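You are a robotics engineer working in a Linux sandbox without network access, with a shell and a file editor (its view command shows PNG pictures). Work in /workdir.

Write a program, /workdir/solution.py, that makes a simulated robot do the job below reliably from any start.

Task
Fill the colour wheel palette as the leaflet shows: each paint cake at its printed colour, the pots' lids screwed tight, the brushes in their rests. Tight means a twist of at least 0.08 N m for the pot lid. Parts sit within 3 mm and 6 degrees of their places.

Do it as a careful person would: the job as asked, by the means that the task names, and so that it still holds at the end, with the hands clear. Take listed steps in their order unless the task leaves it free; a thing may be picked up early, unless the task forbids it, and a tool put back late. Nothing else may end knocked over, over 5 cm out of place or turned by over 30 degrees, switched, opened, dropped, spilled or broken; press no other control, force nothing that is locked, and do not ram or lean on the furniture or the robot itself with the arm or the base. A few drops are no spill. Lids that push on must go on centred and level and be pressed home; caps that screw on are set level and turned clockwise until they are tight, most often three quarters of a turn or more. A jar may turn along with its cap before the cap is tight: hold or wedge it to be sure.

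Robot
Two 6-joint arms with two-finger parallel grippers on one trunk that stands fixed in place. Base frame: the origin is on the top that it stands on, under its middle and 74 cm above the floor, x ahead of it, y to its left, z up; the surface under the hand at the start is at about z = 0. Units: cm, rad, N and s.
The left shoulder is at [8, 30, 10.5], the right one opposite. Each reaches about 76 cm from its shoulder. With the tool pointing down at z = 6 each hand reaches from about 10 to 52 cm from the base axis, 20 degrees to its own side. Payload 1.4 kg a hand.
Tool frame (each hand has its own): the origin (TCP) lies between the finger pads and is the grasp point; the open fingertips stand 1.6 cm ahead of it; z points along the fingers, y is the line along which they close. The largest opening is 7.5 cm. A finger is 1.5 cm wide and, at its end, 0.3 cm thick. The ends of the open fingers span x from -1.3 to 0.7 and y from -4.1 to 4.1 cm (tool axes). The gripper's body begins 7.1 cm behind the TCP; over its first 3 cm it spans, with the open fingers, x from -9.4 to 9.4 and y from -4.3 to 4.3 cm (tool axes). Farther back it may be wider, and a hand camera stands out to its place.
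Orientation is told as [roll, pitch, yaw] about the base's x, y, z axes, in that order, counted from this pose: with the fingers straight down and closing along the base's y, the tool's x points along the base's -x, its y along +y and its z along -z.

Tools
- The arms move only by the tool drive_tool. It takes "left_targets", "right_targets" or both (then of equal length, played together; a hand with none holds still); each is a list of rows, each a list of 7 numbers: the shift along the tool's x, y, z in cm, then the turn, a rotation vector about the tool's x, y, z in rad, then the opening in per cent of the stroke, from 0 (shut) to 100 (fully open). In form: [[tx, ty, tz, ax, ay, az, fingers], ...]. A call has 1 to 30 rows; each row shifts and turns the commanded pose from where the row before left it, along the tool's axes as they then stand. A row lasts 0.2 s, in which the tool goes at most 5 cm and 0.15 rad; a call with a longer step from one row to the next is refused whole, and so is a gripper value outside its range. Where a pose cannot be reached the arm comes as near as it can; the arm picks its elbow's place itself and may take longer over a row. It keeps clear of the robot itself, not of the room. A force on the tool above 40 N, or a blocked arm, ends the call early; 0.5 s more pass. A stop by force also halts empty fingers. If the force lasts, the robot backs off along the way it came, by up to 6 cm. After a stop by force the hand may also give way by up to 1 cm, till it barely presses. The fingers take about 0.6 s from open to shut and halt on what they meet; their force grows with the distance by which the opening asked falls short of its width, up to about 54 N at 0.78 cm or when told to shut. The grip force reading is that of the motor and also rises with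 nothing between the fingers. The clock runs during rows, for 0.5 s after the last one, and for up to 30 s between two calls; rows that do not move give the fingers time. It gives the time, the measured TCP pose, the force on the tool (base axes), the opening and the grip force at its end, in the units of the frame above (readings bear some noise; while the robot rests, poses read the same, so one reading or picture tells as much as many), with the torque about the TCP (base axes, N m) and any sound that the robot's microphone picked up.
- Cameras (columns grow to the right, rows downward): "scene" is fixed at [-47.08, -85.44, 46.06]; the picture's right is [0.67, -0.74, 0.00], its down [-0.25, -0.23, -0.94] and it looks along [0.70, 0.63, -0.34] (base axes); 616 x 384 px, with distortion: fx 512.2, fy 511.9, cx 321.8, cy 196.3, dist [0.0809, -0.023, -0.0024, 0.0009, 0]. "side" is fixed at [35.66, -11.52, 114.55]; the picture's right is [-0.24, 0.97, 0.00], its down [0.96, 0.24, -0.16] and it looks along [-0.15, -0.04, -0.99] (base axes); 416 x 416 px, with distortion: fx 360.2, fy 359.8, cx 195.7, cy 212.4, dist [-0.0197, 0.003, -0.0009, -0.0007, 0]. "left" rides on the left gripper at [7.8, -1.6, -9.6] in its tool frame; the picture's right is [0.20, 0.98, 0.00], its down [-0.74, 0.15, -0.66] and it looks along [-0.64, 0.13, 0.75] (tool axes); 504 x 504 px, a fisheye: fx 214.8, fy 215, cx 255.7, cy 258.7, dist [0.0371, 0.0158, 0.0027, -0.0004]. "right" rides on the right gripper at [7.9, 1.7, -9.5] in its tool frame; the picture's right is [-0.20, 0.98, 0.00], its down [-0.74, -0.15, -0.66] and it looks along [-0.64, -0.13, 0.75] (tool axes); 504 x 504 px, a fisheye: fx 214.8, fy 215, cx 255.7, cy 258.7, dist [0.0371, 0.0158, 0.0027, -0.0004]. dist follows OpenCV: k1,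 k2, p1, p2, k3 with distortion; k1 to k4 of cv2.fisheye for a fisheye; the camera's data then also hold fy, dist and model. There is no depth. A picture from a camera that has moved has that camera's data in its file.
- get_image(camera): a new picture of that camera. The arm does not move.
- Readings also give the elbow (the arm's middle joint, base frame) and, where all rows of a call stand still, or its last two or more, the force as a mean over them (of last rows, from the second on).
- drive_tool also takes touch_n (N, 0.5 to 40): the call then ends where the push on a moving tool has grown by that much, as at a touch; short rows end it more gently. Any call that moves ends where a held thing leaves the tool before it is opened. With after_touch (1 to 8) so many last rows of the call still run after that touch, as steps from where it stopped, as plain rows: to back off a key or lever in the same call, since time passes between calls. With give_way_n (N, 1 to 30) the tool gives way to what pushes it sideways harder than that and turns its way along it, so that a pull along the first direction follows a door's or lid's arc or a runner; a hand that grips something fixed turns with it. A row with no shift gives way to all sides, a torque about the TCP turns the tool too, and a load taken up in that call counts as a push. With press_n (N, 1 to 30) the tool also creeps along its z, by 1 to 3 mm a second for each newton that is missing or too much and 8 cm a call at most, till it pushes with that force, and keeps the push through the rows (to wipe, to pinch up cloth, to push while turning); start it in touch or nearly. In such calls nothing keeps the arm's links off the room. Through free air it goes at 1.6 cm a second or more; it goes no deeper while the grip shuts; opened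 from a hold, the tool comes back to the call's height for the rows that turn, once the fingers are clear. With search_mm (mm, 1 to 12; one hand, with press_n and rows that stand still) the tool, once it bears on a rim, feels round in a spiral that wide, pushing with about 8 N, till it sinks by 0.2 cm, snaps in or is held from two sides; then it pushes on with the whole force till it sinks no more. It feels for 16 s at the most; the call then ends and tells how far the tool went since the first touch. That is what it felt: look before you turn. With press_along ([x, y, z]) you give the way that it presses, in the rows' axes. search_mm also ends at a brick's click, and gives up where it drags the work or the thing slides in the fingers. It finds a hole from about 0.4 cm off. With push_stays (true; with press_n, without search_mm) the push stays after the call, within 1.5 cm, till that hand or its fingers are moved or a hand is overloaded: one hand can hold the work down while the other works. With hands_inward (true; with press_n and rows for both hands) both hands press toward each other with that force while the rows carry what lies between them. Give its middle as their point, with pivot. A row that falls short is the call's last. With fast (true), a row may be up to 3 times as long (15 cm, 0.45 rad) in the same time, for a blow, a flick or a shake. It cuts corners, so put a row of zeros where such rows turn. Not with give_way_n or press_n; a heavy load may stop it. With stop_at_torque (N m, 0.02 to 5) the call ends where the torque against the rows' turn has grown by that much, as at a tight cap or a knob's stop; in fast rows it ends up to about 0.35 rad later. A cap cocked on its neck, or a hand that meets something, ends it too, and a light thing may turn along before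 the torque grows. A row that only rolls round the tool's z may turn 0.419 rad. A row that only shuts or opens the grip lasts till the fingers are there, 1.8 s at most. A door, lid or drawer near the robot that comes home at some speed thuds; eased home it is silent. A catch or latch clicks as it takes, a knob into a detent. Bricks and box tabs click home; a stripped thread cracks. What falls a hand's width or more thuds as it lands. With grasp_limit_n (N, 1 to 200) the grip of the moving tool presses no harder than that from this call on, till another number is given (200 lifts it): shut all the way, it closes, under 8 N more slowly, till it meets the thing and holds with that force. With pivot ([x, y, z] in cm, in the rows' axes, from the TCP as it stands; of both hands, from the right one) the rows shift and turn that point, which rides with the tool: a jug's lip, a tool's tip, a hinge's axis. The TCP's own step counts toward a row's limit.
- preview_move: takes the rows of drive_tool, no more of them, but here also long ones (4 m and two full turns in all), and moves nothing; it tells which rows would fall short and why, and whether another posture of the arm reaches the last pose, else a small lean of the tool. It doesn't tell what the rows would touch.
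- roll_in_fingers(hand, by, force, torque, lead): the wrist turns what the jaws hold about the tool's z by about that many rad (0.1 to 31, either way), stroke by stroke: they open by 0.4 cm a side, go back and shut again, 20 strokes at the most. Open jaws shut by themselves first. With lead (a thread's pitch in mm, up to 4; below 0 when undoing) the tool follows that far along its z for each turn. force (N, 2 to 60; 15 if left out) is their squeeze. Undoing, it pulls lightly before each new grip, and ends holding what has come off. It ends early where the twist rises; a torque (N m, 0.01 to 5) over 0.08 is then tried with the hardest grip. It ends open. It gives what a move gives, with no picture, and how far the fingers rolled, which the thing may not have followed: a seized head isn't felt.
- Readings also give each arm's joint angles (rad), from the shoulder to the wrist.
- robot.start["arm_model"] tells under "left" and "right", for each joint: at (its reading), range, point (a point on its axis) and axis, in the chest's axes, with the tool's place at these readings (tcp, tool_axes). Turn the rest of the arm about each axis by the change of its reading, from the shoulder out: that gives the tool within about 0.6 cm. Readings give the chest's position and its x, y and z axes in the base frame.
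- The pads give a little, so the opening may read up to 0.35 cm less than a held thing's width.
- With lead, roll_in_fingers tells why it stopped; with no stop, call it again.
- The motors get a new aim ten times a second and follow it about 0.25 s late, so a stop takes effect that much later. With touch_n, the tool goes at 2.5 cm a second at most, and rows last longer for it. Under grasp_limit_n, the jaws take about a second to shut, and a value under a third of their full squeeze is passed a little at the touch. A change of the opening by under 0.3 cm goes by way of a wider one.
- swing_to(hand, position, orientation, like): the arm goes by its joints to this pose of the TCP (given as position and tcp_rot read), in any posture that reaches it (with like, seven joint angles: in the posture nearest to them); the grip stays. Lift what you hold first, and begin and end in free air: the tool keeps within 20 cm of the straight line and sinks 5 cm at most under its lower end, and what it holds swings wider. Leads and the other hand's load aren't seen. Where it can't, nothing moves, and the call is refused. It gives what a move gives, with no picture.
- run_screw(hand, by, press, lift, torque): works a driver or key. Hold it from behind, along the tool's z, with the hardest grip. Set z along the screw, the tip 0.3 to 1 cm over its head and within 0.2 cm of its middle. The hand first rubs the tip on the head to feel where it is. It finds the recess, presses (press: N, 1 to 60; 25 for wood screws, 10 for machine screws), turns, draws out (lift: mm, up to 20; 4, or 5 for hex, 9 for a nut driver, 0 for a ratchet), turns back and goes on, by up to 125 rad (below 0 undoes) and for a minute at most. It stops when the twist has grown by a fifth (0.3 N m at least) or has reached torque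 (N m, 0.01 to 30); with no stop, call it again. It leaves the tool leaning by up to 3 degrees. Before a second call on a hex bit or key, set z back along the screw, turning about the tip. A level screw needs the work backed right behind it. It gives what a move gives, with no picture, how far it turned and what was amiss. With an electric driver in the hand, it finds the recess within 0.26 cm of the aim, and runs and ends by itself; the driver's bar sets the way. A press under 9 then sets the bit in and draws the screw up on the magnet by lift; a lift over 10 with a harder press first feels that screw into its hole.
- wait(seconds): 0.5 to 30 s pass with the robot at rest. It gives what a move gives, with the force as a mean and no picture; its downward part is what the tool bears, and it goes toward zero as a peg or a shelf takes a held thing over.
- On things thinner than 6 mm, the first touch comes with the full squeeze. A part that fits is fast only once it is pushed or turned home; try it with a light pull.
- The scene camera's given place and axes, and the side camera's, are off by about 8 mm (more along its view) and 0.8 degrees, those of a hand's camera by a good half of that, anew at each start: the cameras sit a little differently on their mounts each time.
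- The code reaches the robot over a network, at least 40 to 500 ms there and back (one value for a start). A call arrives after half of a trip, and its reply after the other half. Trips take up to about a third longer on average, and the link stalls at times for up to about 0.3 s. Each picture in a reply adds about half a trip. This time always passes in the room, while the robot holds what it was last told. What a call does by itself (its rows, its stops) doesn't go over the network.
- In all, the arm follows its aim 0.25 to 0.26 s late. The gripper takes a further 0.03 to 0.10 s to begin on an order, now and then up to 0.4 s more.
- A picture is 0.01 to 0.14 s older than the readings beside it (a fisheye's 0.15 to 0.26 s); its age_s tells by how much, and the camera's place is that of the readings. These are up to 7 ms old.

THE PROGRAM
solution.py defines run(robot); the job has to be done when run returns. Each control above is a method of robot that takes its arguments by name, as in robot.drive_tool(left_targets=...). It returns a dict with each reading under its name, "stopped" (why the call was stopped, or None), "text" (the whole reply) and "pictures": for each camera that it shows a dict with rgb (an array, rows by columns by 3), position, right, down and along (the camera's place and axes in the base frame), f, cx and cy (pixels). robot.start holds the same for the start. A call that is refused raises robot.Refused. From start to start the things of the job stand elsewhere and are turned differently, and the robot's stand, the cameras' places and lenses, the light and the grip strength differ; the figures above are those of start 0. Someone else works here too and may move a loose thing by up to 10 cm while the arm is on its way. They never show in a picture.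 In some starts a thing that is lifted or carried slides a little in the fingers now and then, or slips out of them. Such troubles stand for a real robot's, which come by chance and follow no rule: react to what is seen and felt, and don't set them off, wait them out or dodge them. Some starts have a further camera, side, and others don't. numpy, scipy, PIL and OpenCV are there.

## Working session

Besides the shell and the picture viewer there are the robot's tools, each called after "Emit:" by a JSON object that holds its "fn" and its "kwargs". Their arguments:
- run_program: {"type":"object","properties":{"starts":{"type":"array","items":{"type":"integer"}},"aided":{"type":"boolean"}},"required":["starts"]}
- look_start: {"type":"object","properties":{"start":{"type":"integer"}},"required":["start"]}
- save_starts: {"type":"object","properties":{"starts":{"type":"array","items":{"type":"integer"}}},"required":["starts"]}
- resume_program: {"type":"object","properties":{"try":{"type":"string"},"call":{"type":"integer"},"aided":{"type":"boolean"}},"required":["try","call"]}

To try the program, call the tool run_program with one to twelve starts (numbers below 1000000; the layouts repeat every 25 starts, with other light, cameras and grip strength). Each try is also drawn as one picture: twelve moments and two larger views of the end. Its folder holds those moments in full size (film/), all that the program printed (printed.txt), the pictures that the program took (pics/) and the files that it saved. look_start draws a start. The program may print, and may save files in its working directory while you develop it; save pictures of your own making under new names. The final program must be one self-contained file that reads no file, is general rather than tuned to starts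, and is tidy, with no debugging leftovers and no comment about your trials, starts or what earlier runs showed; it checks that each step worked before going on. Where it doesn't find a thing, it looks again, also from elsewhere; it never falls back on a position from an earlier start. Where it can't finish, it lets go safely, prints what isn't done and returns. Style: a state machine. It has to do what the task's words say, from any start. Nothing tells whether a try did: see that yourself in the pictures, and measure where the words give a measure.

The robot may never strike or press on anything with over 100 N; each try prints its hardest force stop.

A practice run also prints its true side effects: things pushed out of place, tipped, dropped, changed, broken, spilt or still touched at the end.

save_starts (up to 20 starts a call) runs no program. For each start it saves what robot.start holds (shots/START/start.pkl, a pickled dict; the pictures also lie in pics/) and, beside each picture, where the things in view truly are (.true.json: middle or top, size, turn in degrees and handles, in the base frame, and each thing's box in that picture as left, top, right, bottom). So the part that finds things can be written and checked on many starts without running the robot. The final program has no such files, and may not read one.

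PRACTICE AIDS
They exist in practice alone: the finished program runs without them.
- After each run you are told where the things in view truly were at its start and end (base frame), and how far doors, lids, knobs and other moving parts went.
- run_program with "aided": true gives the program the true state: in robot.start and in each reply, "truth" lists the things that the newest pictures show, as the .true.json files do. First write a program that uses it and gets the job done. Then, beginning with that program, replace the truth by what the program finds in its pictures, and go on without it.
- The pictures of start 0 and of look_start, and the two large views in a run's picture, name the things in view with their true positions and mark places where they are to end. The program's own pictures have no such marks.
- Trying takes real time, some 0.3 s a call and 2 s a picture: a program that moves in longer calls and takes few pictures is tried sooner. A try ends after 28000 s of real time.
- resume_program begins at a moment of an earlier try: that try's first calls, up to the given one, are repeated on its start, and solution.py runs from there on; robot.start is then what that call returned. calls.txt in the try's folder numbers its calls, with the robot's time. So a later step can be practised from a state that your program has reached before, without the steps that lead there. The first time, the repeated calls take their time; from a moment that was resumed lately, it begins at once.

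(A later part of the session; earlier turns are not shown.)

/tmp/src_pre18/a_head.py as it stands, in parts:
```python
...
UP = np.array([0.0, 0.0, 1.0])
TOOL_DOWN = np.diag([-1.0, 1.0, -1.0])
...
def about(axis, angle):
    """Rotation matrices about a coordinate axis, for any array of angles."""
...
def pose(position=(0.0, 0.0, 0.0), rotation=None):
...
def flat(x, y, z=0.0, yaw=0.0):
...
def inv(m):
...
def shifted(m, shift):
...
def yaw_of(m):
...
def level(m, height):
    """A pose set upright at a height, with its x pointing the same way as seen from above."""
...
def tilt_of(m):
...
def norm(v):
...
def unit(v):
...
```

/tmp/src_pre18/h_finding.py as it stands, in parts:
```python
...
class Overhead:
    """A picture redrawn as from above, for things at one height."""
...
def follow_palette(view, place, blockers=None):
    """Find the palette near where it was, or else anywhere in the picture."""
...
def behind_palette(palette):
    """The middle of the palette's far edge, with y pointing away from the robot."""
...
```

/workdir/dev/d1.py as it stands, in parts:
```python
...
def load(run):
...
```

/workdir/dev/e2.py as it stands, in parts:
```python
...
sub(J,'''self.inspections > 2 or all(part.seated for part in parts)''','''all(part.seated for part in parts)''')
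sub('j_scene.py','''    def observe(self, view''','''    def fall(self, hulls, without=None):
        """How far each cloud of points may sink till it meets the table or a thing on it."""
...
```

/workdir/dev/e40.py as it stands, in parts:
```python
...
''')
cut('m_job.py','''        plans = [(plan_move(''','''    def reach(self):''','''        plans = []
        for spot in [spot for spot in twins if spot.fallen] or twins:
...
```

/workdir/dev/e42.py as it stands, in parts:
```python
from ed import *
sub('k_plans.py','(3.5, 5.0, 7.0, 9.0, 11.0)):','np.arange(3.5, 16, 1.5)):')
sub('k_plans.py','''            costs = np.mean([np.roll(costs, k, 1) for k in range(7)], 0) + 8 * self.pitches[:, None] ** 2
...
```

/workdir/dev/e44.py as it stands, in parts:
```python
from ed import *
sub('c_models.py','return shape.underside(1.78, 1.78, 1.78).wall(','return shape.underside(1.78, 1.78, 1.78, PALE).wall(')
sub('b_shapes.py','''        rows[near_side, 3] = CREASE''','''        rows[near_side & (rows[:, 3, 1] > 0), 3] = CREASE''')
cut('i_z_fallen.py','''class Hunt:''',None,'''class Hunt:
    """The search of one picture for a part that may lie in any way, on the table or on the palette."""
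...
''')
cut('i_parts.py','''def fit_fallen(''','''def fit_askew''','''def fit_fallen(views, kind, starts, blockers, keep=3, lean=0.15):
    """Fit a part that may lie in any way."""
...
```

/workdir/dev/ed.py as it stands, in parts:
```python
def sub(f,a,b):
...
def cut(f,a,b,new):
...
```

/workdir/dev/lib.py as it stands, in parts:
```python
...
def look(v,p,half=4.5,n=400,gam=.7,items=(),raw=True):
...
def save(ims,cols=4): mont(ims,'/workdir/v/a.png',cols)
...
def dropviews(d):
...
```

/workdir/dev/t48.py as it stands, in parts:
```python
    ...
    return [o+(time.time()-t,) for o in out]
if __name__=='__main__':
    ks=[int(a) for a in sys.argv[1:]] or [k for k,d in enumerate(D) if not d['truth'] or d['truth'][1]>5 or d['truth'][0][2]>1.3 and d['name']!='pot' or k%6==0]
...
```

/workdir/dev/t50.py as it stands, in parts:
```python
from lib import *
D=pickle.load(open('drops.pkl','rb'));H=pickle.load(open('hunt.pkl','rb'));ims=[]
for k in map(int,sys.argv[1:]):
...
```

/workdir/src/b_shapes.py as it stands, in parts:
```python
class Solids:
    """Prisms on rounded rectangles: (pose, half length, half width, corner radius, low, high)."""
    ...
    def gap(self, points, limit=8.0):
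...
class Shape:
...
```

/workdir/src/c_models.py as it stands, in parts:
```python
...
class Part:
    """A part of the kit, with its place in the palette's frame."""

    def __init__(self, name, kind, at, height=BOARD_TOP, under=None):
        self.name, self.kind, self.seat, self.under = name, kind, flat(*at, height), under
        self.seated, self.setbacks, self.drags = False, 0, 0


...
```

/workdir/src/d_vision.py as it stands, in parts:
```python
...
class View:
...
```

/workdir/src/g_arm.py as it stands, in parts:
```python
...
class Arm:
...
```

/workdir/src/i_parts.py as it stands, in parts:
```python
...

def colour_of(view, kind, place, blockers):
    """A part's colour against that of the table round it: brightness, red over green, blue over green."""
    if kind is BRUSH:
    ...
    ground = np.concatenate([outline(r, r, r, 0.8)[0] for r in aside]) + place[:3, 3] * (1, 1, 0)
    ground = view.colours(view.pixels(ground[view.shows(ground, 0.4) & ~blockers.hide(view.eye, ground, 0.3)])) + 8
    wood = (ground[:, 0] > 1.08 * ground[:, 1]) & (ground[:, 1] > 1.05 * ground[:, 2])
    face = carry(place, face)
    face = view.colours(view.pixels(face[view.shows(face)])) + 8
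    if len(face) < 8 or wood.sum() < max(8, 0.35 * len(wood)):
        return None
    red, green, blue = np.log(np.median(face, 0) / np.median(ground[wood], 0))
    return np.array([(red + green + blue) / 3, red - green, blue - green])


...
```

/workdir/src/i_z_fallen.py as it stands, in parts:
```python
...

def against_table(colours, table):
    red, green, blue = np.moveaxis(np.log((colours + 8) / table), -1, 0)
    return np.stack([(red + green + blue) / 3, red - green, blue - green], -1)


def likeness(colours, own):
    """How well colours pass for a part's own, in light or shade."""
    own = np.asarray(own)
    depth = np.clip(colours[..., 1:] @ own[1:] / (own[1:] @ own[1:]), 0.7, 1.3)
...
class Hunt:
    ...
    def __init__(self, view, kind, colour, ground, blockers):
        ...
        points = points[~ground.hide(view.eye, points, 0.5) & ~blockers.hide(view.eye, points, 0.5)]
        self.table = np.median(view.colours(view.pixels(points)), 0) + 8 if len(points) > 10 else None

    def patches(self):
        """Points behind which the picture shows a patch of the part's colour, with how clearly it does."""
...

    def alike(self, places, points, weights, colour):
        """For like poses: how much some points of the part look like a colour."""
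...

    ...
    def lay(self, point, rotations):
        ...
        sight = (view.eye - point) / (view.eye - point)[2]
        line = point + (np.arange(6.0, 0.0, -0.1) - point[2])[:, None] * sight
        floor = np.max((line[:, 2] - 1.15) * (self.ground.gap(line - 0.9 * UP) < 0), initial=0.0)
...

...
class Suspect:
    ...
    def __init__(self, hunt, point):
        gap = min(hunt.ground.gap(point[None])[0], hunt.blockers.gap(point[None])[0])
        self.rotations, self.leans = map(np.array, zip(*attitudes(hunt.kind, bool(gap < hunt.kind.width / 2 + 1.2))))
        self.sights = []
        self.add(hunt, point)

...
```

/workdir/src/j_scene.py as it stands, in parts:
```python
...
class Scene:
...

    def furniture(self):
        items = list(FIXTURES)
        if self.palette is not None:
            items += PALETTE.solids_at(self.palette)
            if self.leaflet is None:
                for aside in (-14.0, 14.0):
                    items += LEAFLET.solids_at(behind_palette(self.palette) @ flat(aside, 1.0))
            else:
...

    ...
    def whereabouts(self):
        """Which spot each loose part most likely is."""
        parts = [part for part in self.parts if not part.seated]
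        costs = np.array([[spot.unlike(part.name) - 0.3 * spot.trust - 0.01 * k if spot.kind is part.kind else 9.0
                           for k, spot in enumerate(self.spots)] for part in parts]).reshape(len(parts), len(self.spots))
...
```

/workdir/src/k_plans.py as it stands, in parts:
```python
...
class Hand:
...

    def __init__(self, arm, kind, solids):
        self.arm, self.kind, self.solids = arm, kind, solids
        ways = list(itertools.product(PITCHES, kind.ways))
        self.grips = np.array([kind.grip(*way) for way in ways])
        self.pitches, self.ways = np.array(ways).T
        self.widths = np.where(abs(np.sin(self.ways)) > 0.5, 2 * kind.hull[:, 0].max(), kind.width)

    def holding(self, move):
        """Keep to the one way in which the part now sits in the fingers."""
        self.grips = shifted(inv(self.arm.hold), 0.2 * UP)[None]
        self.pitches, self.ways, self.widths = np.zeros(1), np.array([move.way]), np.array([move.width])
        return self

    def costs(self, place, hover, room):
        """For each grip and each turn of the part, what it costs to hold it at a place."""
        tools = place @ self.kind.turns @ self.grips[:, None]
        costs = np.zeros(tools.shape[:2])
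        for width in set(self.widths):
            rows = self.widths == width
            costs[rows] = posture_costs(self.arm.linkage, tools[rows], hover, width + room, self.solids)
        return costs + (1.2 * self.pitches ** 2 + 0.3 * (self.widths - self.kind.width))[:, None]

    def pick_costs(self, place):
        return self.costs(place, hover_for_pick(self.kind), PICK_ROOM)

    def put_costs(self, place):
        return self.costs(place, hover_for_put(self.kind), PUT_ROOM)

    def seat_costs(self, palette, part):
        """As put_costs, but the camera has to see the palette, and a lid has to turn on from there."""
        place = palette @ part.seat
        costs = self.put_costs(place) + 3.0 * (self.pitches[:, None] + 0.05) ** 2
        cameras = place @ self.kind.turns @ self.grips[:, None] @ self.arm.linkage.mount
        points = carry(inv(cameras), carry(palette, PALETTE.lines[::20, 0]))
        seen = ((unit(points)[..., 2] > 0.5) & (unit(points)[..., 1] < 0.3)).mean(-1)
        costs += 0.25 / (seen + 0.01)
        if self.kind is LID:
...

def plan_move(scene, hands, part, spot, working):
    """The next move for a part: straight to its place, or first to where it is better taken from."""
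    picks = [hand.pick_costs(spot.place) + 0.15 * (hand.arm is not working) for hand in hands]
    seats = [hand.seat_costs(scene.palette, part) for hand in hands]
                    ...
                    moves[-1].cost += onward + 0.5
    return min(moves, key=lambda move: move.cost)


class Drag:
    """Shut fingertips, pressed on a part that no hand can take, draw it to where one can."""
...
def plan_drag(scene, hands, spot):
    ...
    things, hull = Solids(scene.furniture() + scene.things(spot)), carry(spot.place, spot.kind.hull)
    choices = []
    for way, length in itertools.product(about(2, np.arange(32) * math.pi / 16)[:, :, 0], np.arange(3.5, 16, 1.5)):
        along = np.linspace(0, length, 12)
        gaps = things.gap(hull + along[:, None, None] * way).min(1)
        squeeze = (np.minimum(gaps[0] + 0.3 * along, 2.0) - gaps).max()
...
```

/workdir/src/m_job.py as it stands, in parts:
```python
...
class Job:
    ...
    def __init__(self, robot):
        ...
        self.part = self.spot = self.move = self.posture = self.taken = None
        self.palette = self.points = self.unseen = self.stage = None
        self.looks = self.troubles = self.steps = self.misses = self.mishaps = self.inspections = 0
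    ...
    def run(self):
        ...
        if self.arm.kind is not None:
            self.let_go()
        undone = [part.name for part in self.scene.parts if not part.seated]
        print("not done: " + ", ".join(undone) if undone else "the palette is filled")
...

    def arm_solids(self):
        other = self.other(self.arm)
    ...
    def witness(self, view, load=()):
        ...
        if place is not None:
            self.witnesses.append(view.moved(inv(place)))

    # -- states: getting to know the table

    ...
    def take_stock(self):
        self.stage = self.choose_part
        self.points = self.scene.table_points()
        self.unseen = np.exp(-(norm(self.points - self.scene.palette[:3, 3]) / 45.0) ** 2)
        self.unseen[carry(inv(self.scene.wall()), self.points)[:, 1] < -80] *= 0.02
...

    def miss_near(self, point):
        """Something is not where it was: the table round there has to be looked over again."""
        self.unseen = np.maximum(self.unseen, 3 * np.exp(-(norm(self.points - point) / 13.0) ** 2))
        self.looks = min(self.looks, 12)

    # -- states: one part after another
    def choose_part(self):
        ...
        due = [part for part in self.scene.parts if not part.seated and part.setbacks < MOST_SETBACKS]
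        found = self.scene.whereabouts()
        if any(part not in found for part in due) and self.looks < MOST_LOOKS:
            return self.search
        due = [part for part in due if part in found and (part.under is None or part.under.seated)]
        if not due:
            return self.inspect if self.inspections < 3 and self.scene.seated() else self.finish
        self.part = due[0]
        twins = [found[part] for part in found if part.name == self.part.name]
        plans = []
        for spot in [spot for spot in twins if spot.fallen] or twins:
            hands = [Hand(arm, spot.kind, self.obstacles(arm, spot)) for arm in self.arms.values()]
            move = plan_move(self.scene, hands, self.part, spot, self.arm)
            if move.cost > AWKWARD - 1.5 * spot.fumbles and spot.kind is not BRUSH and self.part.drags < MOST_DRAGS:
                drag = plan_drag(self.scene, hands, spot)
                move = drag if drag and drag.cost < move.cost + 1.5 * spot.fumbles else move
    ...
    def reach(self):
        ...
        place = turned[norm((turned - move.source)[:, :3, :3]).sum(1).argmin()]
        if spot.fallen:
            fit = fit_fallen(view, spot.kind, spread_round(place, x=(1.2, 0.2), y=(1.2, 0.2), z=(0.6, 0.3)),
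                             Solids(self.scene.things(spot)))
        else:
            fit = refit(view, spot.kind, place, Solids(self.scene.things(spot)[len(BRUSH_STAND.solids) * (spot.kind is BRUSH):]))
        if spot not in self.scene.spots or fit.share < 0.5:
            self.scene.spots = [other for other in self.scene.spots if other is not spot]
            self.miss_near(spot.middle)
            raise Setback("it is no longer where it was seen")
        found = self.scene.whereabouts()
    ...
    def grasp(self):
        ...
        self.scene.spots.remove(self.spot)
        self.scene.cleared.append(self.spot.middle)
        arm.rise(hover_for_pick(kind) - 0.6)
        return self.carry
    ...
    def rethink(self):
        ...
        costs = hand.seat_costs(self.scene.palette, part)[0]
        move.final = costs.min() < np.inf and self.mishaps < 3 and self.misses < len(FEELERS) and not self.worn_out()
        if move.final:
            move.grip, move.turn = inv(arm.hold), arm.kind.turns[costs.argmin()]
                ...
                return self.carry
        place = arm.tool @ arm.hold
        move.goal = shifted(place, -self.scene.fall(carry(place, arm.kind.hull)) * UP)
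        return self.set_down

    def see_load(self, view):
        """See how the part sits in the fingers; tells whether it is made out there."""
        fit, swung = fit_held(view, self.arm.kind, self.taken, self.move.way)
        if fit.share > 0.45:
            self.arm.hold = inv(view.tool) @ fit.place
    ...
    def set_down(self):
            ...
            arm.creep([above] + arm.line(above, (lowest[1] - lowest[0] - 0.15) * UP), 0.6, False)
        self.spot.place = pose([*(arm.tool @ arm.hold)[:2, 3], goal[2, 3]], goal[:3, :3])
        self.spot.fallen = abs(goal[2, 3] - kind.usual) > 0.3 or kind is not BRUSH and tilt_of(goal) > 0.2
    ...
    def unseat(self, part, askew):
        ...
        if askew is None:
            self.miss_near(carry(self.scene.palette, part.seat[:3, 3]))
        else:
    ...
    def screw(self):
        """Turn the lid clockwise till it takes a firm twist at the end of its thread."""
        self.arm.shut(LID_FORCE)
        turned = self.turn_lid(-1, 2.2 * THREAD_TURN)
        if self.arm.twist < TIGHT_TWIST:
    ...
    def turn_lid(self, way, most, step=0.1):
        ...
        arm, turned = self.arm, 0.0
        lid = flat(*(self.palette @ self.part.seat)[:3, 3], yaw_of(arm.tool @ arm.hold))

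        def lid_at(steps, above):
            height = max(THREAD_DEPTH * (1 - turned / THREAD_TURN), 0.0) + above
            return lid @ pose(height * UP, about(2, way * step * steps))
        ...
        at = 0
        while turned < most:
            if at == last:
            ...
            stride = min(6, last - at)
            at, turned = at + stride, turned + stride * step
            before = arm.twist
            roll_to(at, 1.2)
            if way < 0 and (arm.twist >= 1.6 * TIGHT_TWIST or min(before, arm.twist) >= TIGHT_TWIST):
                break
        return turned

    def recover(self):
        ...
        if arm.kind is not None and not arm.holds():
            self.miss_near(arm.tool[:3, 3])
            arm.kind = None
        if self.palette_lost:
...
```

View /workdir/v/a.png

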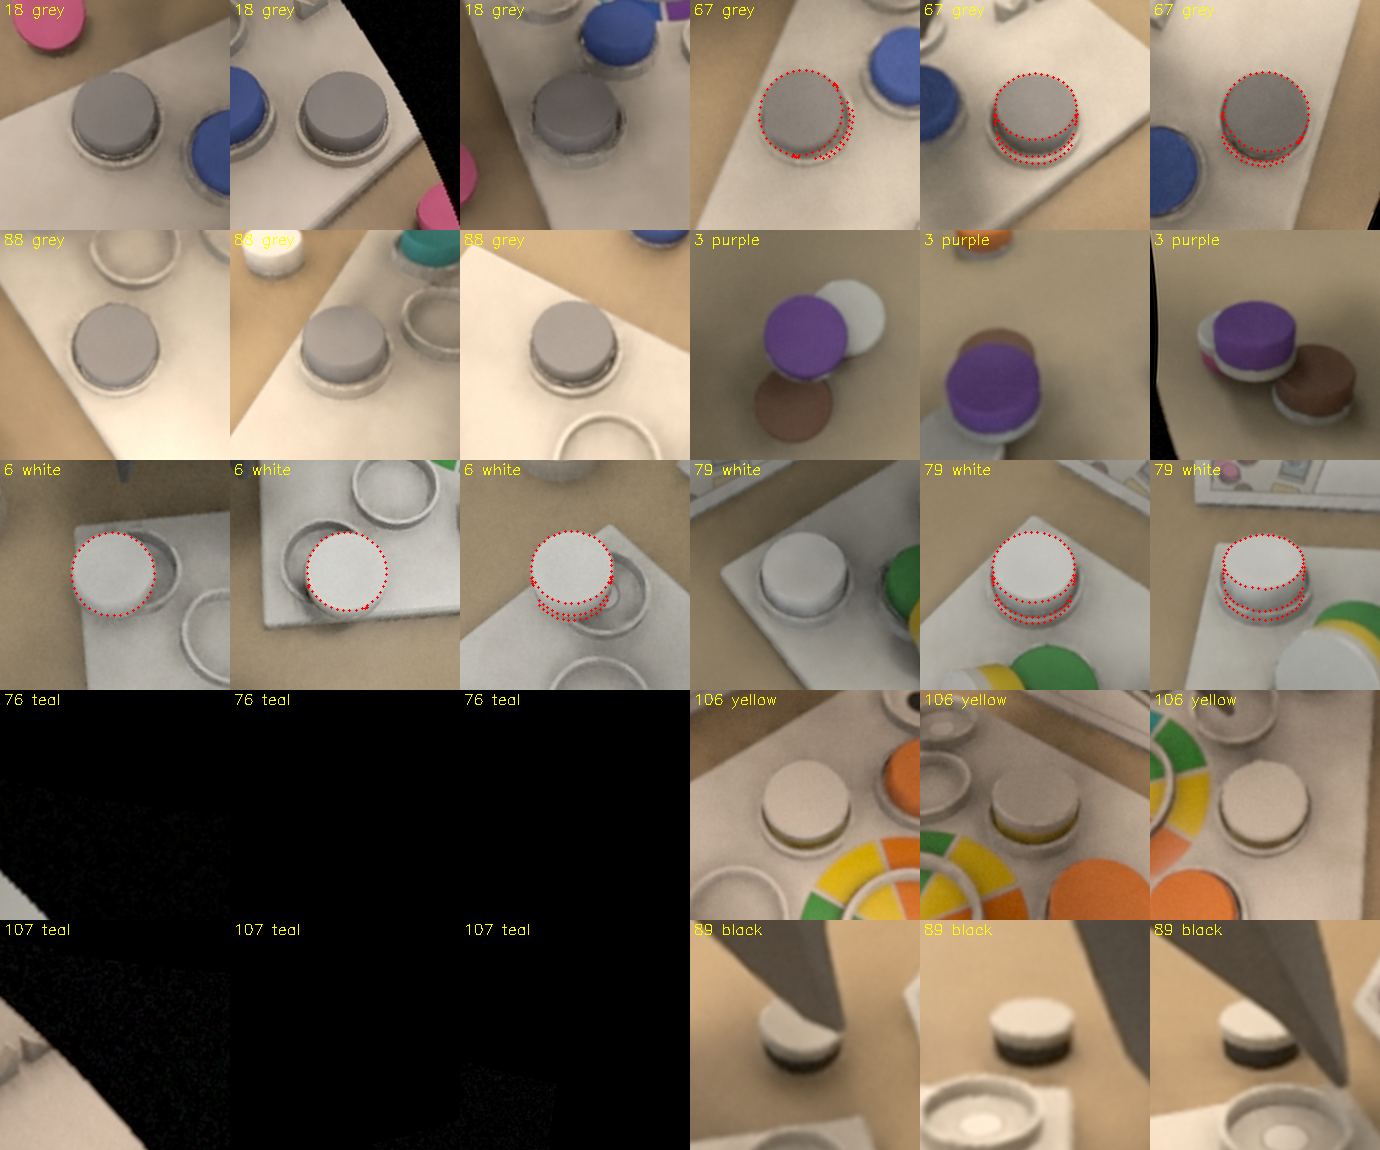

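```bash
cd /workdir/dev; cat ed.py; cat > e51.py <<'E'
from ed import *
f='i_z_fallen.py'
sub(f,'''def against_table(colours, table):
    red, green, blue = np.moveaxis(np.log((colours + 8) / table), -1, 0)
    return np.stack([(red + green + blue) / 3, red - green, blue - green], -1)


''','')
sub('i_parts.py','''def colour_of(view, kind, place, blockers):
    """A part's colour against that of the table round it: brightness, red over green, blue over green."""''','''def against_table(colours, table):
    """Colours as logs against the table's: brightness, red over green, blue over green."""
    red, green, blue = np.moveaxis(np.log((colours + 8) / (table + 8)), -1, 0)
    return np.stack([(red + green + blue) / 3, red - green, blue - green], -1)


def colour_of(view, kind, place, blockers):
    """A part's colour against that of the table round it, or None."""''')
sub('i_parts.py','''~blockers.hide(view.eye, ground, 0.3)])) + 8
    wood = (ground[:, 0] > 1.08 * ground[:, 1]) & (ground[:, 1] > 1.05 * ground[:, 2])
    face = carry(place, face)
    face = view.colours(view.pixels(face[view.shows(face)])) + 8''','''~blockers.hide(view.eye, ground, 0.3)]))
    wood = (ground[:, :2] + 8 > (1.08, 1.05) * (ground[:, 1:] + 8)).all(1)
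    face = carry(place, face)
    face = view.colours(view.pixels(face[view.shows(face)]))''')
sub('i_parts.py','''    red, green, blue = np.log(np.median(face, 0) / np.median(ground[wood], 0))
    return np.array([(red + green + blue) / 3, red - green, blue - green])''','''    return against_table(np.median(face, 0), np.median(ground[wood], 0))''')
sub(f,"np.median(view.colours(view.pixels(points)), 0) + 8 if","np.median(view.colours(view.pixels(points)), 0) if")
cut(f,'    def patches(self):','    def alike(','''    def suspects(self, near):
        """What the picture shows that may be the part, the likeliest first."""
        if self.table is None:
            return []
        if self.kind is BRUSH:
            found = [BrushSuspect(self, place) for height in (0.5, 2.2) for place in brush_guesses(self.view, height)
                     if self.blockers.gap(place[None, :3, 3])[0] > 0.0]
            return sorted(found, key=lambda suspect: -suspect.score)
        colours = against_table(self.above.rgb, self.table)
        field = likeness(colours, self.colour)
        if self.kind is CAKE:
            on_table = self.ground.gap(self.above.points, 1.0) > 0.5
            field = np.maximum(field, 0.6 * likeness(colours, PAN_COLOUR) * on_table)
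        field, size = (field * self.above.shown).astype(np.float32), self.kind.width / Overhead.STEP
        score = cv2.GaussianBlur(field, (0, 0), 0.22 * size) - cv2.GaussianBlur(field, (0, 0), 0.75 * size)
        peaks = self.above.peaks(score, 0.08, 2.0, 60)
        points = np.array([self.above.points[at] for at in peaks]).reshape(-1, 3)
        taken = self.blockers.hide(self.view.eye, points, -0.3) | (self.blockers.gap(points) < 0.3)
        promise = np.array([score[at] for at in peaks]) * np.exp(-norm(points - near) / 20) * np.where(taken, 0.3, 1.0)
        return sorted((Suspect(self, points[k]) for k in np.argsort(-promise)[:4]), key=lambda suspect: -suspect.score)

''')
sub(f,"np.arange(6.0, 0.0, -0.1)","np.arange(8.0, 0.0, -0.1)")
sub(f,'''        gap = min(hunt.ground.gap(point[None])[0], hunt.blockers.gap(point[None])[0])
        self.rotations, self.leans = map(np.array, zip(*attitudes(hunt.kind, bool(gap < hunt.kind.width / 2 + 1.2))))
''','''        crowded = bool(hunt.ground.gap(point[None])[0] < hunt.kind.width / 2 + 1.2)
        self.rotations, self.leans = map(np.array, zip(*attitudes(hunt.kind, crowded)))
''')
s=open('../src/'+f).read()+'''

class BrushSuspect:
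    """A green bar that may be a fallen brush; pictures from several sides tell how high it lies."""

    def __init__(self, hunt, place):
        fit = fit_brush(hunt.view, place, hunt.blockers, True)
        self.views, self.place, self.score = [hunt.view], fit.place, fit.share

    def add(self, hunt, point):
        self.views.append(hunt.view)
        sight = unit(self.views[0].eye - point)
        starts = spread_round(self.place, y=(0.3, 0.15), pitch=(0.15, 0.05), yaw=(0.15, 0.025))
        starts = np.concatenate([shifted(starts, way * sight) for way in np.arange(-2.1, 2.2, 0.3)])
        fit = fit_fallen(self.views, BRUSH, starts, hunt.blockers)
        self.place, self.score = fit.place, fit.share
'''
open('../src/'+f,'w').write(s)

f='c_models.py'
sub(f,"        self.seated, self.setbacks, self.drags = False, 0, 0\n","        self.seated, self.lost, self.setbacks, self.drags, self.turned = False, None, 0, 0, 0.0\n")
sub(f,'''    """A part of the kit, with its place in the palette's frame."""''','''    """A part of the kit, with its place in the palette's frame; lost tells where one that fell was last known."""''')

f='j_scene.py'
sub(f,"parts = [part for part in self.parts if not part.seated]\n        costs","parts = [part for part in self.parts if not part.seated and part.lost is None]\n        costs")

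f='k_plans.py'
cut(f,'    def __init__(self, arm, kind, solids):','    def seat_costs','''    def __init__(self, arm, kind, solids):
        self.arm, self.kind, self.solids = arm, kind, solids
        pitches, ways = np.array(list(itertools.product(PITCHES, kind.ways))).T
        self.offer(np.array(list(map(kind.grip, pitches, ways))), pitches, ways)

    def offer(self, grips, pitches, ways):
        self.grips, self.pitches, self.ways = grips, pitches, ways
        self.widths = np.where(abs(np.sin(ways)) > 0.5, 2 * self.kind.hull[:, 0].max(), self.kind.width)
        return self

    def holding(self, move):
        """Keep to the one way in which the part now sits in the fingers."""
        return self.offer(shifted(inv(self.arm.hold), 0.2 * UP)[None], np.zeros(1), np.array([move.way]))

    def by_the_middle(self):
        """Take the part by its middle, from whichever side; this is for one that does not stand upright."""
        angles, ways = np.array(list(itertools.product(np.radians(np.arange(0, 360, 4)), self.kind.ways))).T
        grips = pose(self.kind.middle, about(2, ways) @ about(1, angles) @ TOOL_DOWN) @ flat(0, 0, 0.4 - FINGER_END)
        return self.offer(grips, np.zeros(len(ways)), ways)

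    def costs(self, places, hover, room):
        """For each grip and each of some poses of the part, what it costs to hold it there."""
        tools = places @ self.grips[:, None]
        costs, downward = np.full(tools.shape[:2], np.inf), tools[..., 2, 2] < -0.3
        for width in set(self.widths):
            some = downward & (self.widths == width)[:, None]
            costs[some] = posture_costs(self.arm.linkage, tools[some], hover, width + room, self.solids)
        return costs + (1.2 * self.pitches ** 2 + 0.3 * (self.widths - self.kind.width))[:, None]

    def pick_costs(self, place):
        return self.costs(place @ self.kind.turns, hover_for_pick(self.kind), PICK_ROOM)

    def put_costs(self, place):
        return self.costs(place @ self.kind.turns, hover_for_put(self.kind), PUT_ROOM)

''')
sub(f,'''class Drag:''','''def plan_rescue(scene, hands, spot):
    """The move that takes a fallen part to a free place of the table, and turns it toward upright on the way.

    One that is let go at a small lean falls upright; one that lies upside down is first put on its side.
    """
    kind, tilt, moves = spot.kind, math.degrees(tilt_of(spot.place)), []
    leans = [lean for lean in (0, 25, -25, 88, -88, 97, -97) if abs(lean) <= max(tilt - 35, 0)]
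    rotations = np.array([about(2, yaw) @ about(1, math.radians(lean)) @ about(2, -way) for lean in leans
                          for way in kind.ways for yaw in np.radians(np.arange(0, 360, 10))])
    rests = pose(np.outer(-(kind.hull @ rotations[:, 2].T).min(0), UP), rotations)
    penalties = np.interp(rotations[:, 2, 2], (-0.13, 0.04, 0.9, 1.0), (15.0, 12.0, 1.5, 0.0))
    for hand in hands:
        picks = (hand.by_the_middle() if tilt > 45 else hand).pick_costs(spot.place)
        for place in free_places(scene, spot, [spot.middle, hand.arm.linkage.base[:3, 3]], 6):
            goals = shifted(rests, place[:3, 3])
            puts = hand.costs(goals, hover_for_put(kind), PUT_ROOM) + penalties
            best = (picks.min(1)[:, None] + puts).min(0).argmin()
            moves.append(Move(hand, spot.place, picks, goals[best], puts[:, [best]], False))
            moves[-1].cost -= penalties[best]
    return min(moves, key=lambda move: move.cost + 12 * (tilt_of(move.goal) > 1))


class Drag:''')
sub(f,'''    picks = [hand.pick_costs(spot.place) + 0.15''','''    if spot.fallen and spot.kind is not BRUSH:
        return plan_rescue(scene, hands, spot)
    picks = [hand.pick_costs(spot.place) + 0.15''')
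# plan_rescue is defined before its use
s=open('../src/'+f).read();a=s.index('def plan_rescue');b=s.index('class Drag:');blk=s[a:b];s=s[:a]+s[b:];s=s.replace('def plan_move',blk+'def plan_move');open('../src/'+f,'w').write(s)

f='m_job.py'
sub(f,'''    def arm_solids(self):''','''    def look_over(self, points, wanted):
        """Take the picture that shows most of what is wanted of some points; also gives how well each shows."""
        choices = []
        for arm in self.arms.values():
            joints = self.clear_outlooks(arm)
            seen = np.interp(sharpness(arm.linkage, joints, points), (0.1, 0.15, 0.18), (1.0, 0.7, 0.0))
            gains = seen @ wanted / (3 + abs(joints - arm.joints).max(1)) * (1.0 if arm is self.arm else 0.4)
            choices.append((gains.max(), arm, joints[gains.argmax()], seen[gains.argmax()]))
        _, arm, joints, seen = max(choices, key=lambda choice: choice[0])
        return self.look_from(arm, joints), seen

    def arm_solids(self):''')
cut(f,'''        choices = []
        for arm in self.arms.values():
            joints = self.clear_outlooks(arm)
            seen = np.interp(sharpness(arm.linkage, joints, self.points)''','    def miss_near','''        view, seen = self.look_over(self.points, self.unseen)
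        self.unseen *= 1 - 0.6 * seen
        self.observe(view)
        return self.choose_part

''')
sub(f,'''            self.witnesses.append(view.moved(inv(place)))
''','''            self.witnesses.append(view.moved(inv(place)))
        return place
''')
sub(f,'''        self.looks = min(self.looks, 12)
''','''        self.looks, self.missed = min(self.looks, 12), point

    # -- states: finding a part that fell

    def hunt(self, view):
        """Make a picture ready for the search; all other parts are taken as known."""
        scene, kind, place = self.scene, self.part.kind, self.witness(view)
        things = scene.seated() + [item for spot in scene.whereabouts().values() for item in spot.solids()]
        board, furniture = PALETTE.solids_at(scene.palette), scene.furniture()
        del furniture[len(FIXTURES):len(FIXTURES) + len(board)]
        return Hunt(view if place is None else view.moved(scene.palette @ inv(place)), kind, kind.colours[self.part.name],
                    Solids(board + things), Solids(furniture + things + self.arm_solids()))

    def seek(self):
        """Look outward from where a part was last known; what may be it is looked at from other sides too."""
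        part, suspects, self.witnesses = self.part, [], []
        points = np.r_[self.points, spread_round(self.scene.palette, x=(16, 4), y=(12, 4))[:, :3, 3] + 2 * UP]
        wanted = np.exp(-(norm(points - part.lost) / 9) ** 2) + 0.05 * np.exp(-(norm(points - part.lost) / 30) ** 2)
        for _ in range(8):
            view, seen = self.look_over(points, wanted)
            wanted *= 1 - 0.8 * seen
            for suspect in self.hunt(view).suspects(part.lost)[:2]:
                middle = carry(suspect.place, part.kind.middle)
                known = [other for other in suspects if norm(carry(other.place, part.kind.middle) - middle) < 2.5]
                if suspect.score > max([0.3] + [other.score + 0.25 for other in known]):
                    suspects.append(self.confirm(suspect, view))
                    if suspect.score > 0.7:
                        return self.take_note(suspect.place)
        best = max(suspects, key=lambda suspect: suspect.score, default=None)
        if best is not None and best.score > 0.35:
            return self.take_note(best.place)
        self.miss_near(part.lost)
        part.lost, part.setbacks = None, part.setbacks + 3
        raise Setback("it is nowhere to be found")

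    def confirm(self, suspect, view):
        eyes, kind = [view.eye], self.part.kind
        while len(eyes) < 3 and suspect.score > 0.3:
            hunt = self.hunt(self.look_at(carry(suspect.place, kind.hull[::5]), eyes))
            eyes.append(hunt.view.eye)
            if hunt.table is not None:
                suspect.add(hunt, carry(suspect.place, kind.middle))
        return suspect

    def take_note(self, place):
        """A lost part is found: in its own place, standing on the table, or lying in some other way."""
        scene, part, kind = self.scene, self.part, self.part.kind
        spot = Spot(kind, place, np.array(kind.colours[part.name]), 0.05, True)
        others = scene.whereabouts().values()
        scene.spots = [other for other in scene.spots if other in others or not other.overlaps(spot)]
        part.lost, seat = None, scene.palette @ part.seat
        home = norm((place - seat)[:2, 3]) < 1.0 and (kind is BRUSH or tilt_of(place) < 0.3)
        if home and kind is not LID:
            fit, askew, _ = self.examine(part)
            part.seated = askew is None and fit.share > 0.55
            if part.seated:
                return self.choose_part
        elif kind is not BRUSH and tilt_of(place) < 0.13 and place[2, 3] < 0.5:
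            spot.place, spot.fallen = level(place, 0.0), False
        scene.spots.append(spot)
        if home and part.turned:
            self.spot, spot.place = spot, seat
            self.move.source = seat @ self.move.turn
            return self.reach
        part.turned = 0.0
        return self.choose_part
''')
sub(f,"self.palette = self.points = self.unseen = self.stage = None","self.palette = self.points = self.unseen = self.missed = self.stage = None")
sub(f,"        self.points = self.scene.table_points()\n","        self.points, self.missed = self.scene.table_points(), self.scene.palette[:3, 3]\n")
cut(f,'''        found = self.scene.whereabouts()
        if any(part not in found''','        twins = [','''        found = self.scene.whereabouts()
        missing = [part for part in due if part not in found]
        due = [part for part in due if part in found and (part.under is None or part.under.seated)]
        if missing and not due and self.looks >= MOST_LOOKS and missing[0].lost is None:
            missing[0].lost = self.missed
        self.part = next((part for part in missing if part.lost is not None), None)
        if self.part is not None:
            return self.seek
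        if missing and self.looks < MOST_LOOKS:
            return self.search
        if not due:
            return self.inspect if self.inspections < 3 and self.scene.seated() else self.finish
        self.part = due[0]
''')
sub(f,'''            self.miss_near(spot.middle)
            raise Setback("it is no longer''','''            if spot.fallen:
                self.part.lost = spot.middle
            else:
                self.miss_near(spot.middle)
            raise Setback("it is no longer''')
sub(f,'''        self.scene.cleared.append(self.spot.middle)
''','''        if self.part.turned:
            self.palette = shifted(self.scene.palette, (move.source - self.scene.palette @ self.part.seat)[:3, 3] * (1, 1, 0))
            return self.screw
        self.scene.cleared.append(self.spot.middle)
''')
sub(f,'''        move.final = costs.min() < np.inf and self.mishaps < 3 and self.misses < len(FEELERS) and not self.worn_out()
''','''        move.final = (costs.min() < np.inf and self.mishaps < 3 and self.misses < len(FEELERS) and not self.worn_out()
                      and (arm.kind is BRUSH or not self.spot.fallen))
''')
cut(f,'''        self.spot.place = pose([*(arm.tool @ arm.hold)[:2, 3]''','''        self.let_go()
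        return self.choose_part''','''        place = arm.tool @ arm.hold
        if kind is BRUSH or tilt_of(place) < 0.6 and goal[2, 3] < 1.0:
            self.spot.place = flat(*place[:2, 3], goal[2, 3] * (kind is BRUSH), yaw_of(goal))
            self.spot.fallen = abs(self.spot.place[2, 3] - kind.usual) > 0.3
            self.scene.spots.append(self.spot)
        else:
            self.part.lost, self.part.setbacks = place[:3, 3], self.part.setbacks + 1
''')
sub(f,'''            self.miss_near(carry(self.scene.palette, part.seat[:3, 3]))''','''            part.lost = carry(self.scene.palette, part.seat[:3, 3])''')
sub(f,'''            self.miss_near(arm.tool[:3, 3])
            arm.kind = None''','''            arm.kind, self.part.lost = None, arm.tool[:3, 3] * (1, 1, 0)''')
cut(f,'''        self.arm.shut(LID_FORCE)
        turned = self.turn_lid(-1''','''        lid = flat(''','''        part = self.part
        self.arm.shut(LID_FORCE)
        self.turn_lid(-1, 2.2 * THREAD_TURN)
        tight = self.arm.twist >= TIGHT_TWIST
        if tight and part.turned > 0.5 * THREAD_TURN:
            return self.release
        if tight:
            self.turn_lid(1, part.turned + 1.0)
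        part.turned = 0.0
        raise Setback("it jams on the thread" if tight else "it does not take the thread")

    def turn_lid(self, way, most, step=0.1):
        """Turn the lid, stroke by stroke, till it is tight or has gone so far."""
        arm, part, before = self.arm, self.part, self.part.turned
''')
sub(f,"THREAD_DEPTH * (1 - turned / THREAD_TURN)","THREAD_DEPTH * (1 - part.turned / THREAD_TURN)")
sub(f,"        while turned < most:","        while abs(part.turned - before) < most:")
sub(f,'''            at, turned = at + stride, turned + stride * step
            before = arm.twist
            roll_to(at, 1.2)
            if way < 0 and (arm.twist >= 1.6 * TIGHT_TWIST or min(before, arm.twist) >= TIGHT_TWIST):
                break
        return turned
''','''            at, part.turned, twist = at + stride, part.turned - way * stride * step, arm.twist
            roll_to(at, 1.2)
            if way < 0 and (arm.twist >= 1.6 * TIGHT_TWIST or min(twist, arm.twist) >= TIGHT_TWIST):
                break
''')
E
python e51.py; cd ..; grep -n "def level" -A8 src/a_head.py; grep -n "def tilt_of" -A3 src/*.py;  grep -n "def yaw_of" -A3 src/*.py; grep -n "def shifted" -A6 src/*.py; grep -n "FIXTURES\s*=" -B3 -A8 src/*.py; grep -n "def about" -A12 src/a_head.py
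```

```text
def sub(f,a,b):
    f='/workdir/src/'+f;s=open(f).read();assert s.count(a)==1,(f,s.count(a),a);open(f,'w').write(s.replace(a,b))
def cut(f,a,b,new):
    "replace from the start of a up to the start of b"
    f='/workdir/src/'+f;s=open(f).read();assert s.count(a)==1,(f,s.count(a),a);i=s.index(a);j=len(s) if b is None else s.index(b,i+1);open(f,'w').write(s[:i]+new+s[j:])
82:def level(m, height):
83-    """A pose set upright at a height, with its x pointing the same way as seen from above."""
84-    return flat(*m[:2, 3], height, math.atan2(m[1, 0], m[0, 0]))
85-
86-
87-def tilt_of(m):
88-    return math.acos(np.clip(m[2, 2], -1.0, 1.0))
89-
90-
src/a_head.py:87:def tilt_of(m):
src/a_head.py-88-    return math.acos(np.clip(m[2, 2], -1.0, 1.0))
src/a_head.py-89-
src/a_head.py-90-
src/a_head.py:78:def yaw_of(m):
src/a_head.py-79-    return math.atan2(m[1, 0] - m[0, 1], m[0, 0] + m[1, 1])
src/a_head.py-80-
src/a_head.py-81-
src/a_head.py:61:def shifted(m, shift):
src/a_head.py-62-    m = m.copy()
src/a_head.py-63-    m[..., :3, 3] += shift
src/a_head.py-64-    return m
src/a_head.py-65-
src/a_head.py-66-
src/a_head.py-67-def nudged(m, step):
src/f_paths.py-6-    """A step did not go as it should."""
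src/f_paths.py-7-
src/f_paths.py-8-
src/f_paths.py:9:FIXTURES = [(np.eye(4), 6.1, 6.1, 6.1, 0.0, 4.5), (np.eye(4), 5.0, 5.0, 5.0, 0.0, 9.5),
src/f_paths.py-10-            (pose(8.0 * UP, about(1, -0.3)), 3.0, 3.0, 3.0, 0.0, 70.0)]
src/f_paths.py-11-FIXTURES += [item for y in (-30.0, 30.0) for item in ((flat(6.0, y), 3.7, 10.0, 0.0, 0.0, 0.3),
src/f_paths.py-12-                                                      (flat(6.0, y), 4.6, 4.6, 4.6, 0.0, 13.0))]
src/f_paths.py-13-KEEP_OUTS = [(flat(6.0, y), 4.4, 11.0, 0.5, 0.0, 6.7) for y in (-30.0, 30.0)]
src/f_paths.py-14-LOW_THINGS = (np.eye(4), 200.0, 200.0, 0.0, 0.0, 4.0)
src/f_paths.py-15-
src/f_paths.py-16-
src/f_paths.py-17-def finger_balls(opening):
27:def about(axis, angle):
28-    """Rotation matrices about a coordinate axis, for any array of angles."""
29-    angle = np.asarray(angle, float)
30-    i, j = (axis + 1) % 3, (axis + 2) % 3
31-    m = np.zeros(angle.shape + (3, 3))
32-    m[..., axis, axis] = 1.0
33-    m[..., i, i] = m[..., j, j] = np.cos(angle)
34-    m[..., j, i] = np.sin(angle)
35-    m[..., i, j] = -m[..., j, i]
36-    return m
37-
38-
39-def pose(position=(0.0, 0.0, 0.0), rotation=None):
```

```bash
cd /workdir/dev; cat > e52.py <<'E'
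from ed import *
f='m_job.py'
sub(f,"tilt_of(place) < 0.6 and goal[2, 3] < 1.0:","tilt_of(place) < 0.6 and lowest[1] < 0.5:")
cut(f,'''        board, furniture = PALETTE''','''    def seek''','''        stand = [] if scene.stand is None else BRUSH_STAND.solids_at(scene.stand)
        view = view if place is None else view.moved(scene.palette @ inv(place))
        return Hunt(view, kind, kind.colours[self.part.name], Solids(PALETTE.solids_at(scene.palette) + stand + things),
                    Solids(scene.surroundings() + things + self.arm_solids()))

''')
sub(f,"part.lost, part.setbacks = None, part.setbacks + 3","part.lost, part.turned, part.setbacks = None, 0.0, part.setbacks + 3")
sub(f,'''            if move.cost > AWKWARD - 1.5 * spot.fumbles and spot.kind is not BRUSH and self.part.drags < MOST_DRAGS:
''','''            awkward = move.cost == np.inf if spot.fallen else move.cost > AWKWARD - 1.5 * spot.fumbles
            if awkward and spot.kind is not BRUSH and self.part.drags < MOST_DRAGS:
''')
f='j_scene.py'
sub(f,'''    def furniture(self):
        items = list(FIXTURES)
        if self.palette is not None:
            items += PALETTE.solids_at(self.palette)
''','''    def furniture(self):
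        return self.surroundings() + ([] if self.palette is None else PALETTE.solids_at(self.palette))

    def surroundings(self):
        items = list(FIXTURES)
        if self.palette is not None:
''')
f='k_plans.py'
sub(f,'''            moves[-1].cost -= penalties[best]
    return min(moves, key=lambda move: move.cost + 12 * (tilt_of(move.goal) > 1))''','''    return min(moves, key=lambda move: move.cost)''')
E
python e52.py
cat > t51.py <<'E'
from lib import *
from multiprocessing import Pool
D=pickle.load(open('drops.pkl','rb'))
def one(k):
    d=D[k];kind=BRUSH;t=time.time()
    base=FIXTURES+LEAFLET.solids_at(behind_palette(d['palette'])@flat(0,3.5));G=PALETTE.solids_at(d['palette']);Hs=[]
    for j,v in enumerate(dropviews(d)):
        f=follow_palette(v,d['palette'])
        if f and norm(f.place[:3,3]-d['palette'][:3,3])<4: v=v.moved(d['palette']@inv(f.place))
        Hs.append(Hunt(v,kind,kind.colours['brush'],Solids(G),Solids(base)))
    out=[]
    for n,H in enumerate(Hs):
        for S in [S for S in H.suspects(d['at']) if norm(S.place[:3,3]-d['at'])<12][:2]:
            if S.score<.3: continue
            seq=['%.2f'%S.score]
            for H2 in Hs[n+1:]+Hs[:n]:
                S.add(H2,S.place[:3,3]);seq.append('%.2f'%S.score)
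            out.append((S.score,S.place));print(k,n,seq,S.place[:3,3].round(1),S.place[2,0].round(2),round(time.time()-t),flush=True)
        if out: break
    it=[(kind.shape,max(out,key=lambda o:o[0])[1])] if out else []
    ims=[look(H.view,it[0][1][:3,3] if it else d['at'],12,300,items=it) for H in Hs[:2]]
    cv2.putText(ims[0],str(k),(3,14),0,.5,(0,255,255),1);return ims
if __name__=='__main__':
    save(sum(Pool(2).map(one,[k for k,d in enumerate(D) if d['name']=='brush'],1),[]),6)
E
python t51.py
```

```text
22 0 ['0.70', '0.75', '0.68'] [ 38.  -21.4   2.2] 0.05 4
9 2 ['0.95', '0.83', '0.79'] [ 32.3 -21.9   2.6] 0.05 6
35 0 ['0.92', '0.81', '0.80'] [ 40.5 -29.1   3.1] 0.01 4
9 2 ['0.91', '0.86', '0.77'] [ 32.3 -21.5   2.6] 0.06 9
35 0 ['0.91', '0.74', '0.79'] [ 40.5 -29.1   3.1] 0.01 6
59 1 ['0.84', '0.83', '0.72'] [ 41.5 -34.9   3.1] -0.0 5
47 0 ['0.93', '0.62', '0.73'] [ 49.5 -38.8   1.2] 0.11 9
47 0 ['0.82', '0.61', '0.65'] [ 49.7 -38.9   1. ] 0.07 11
71 1 ['0.74', '0.65', '0.62'] [ 37.7 -13.3   2.4] -0.15 5
92 0 ['0.94', '0.88', '0.85'] [ 23.3 -19.9   2.4] 0.01 5
102 0 ['0.92', '0.87', '0.82'] [ 23.5 -18.5   2. ] -0.07 5
92 0 ['0.89', '0.84', '0.85'] [ 23.3 -19.9   2.4] 0.01 8
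102 0 ['0.89', '0.86', '0.83'] [ 23.5 -18.5   2. ] -0.07 7
113 0 ['0.74', '0.68', '0.82'] [ 33.3 -19.    2.5] -0.05 5
```

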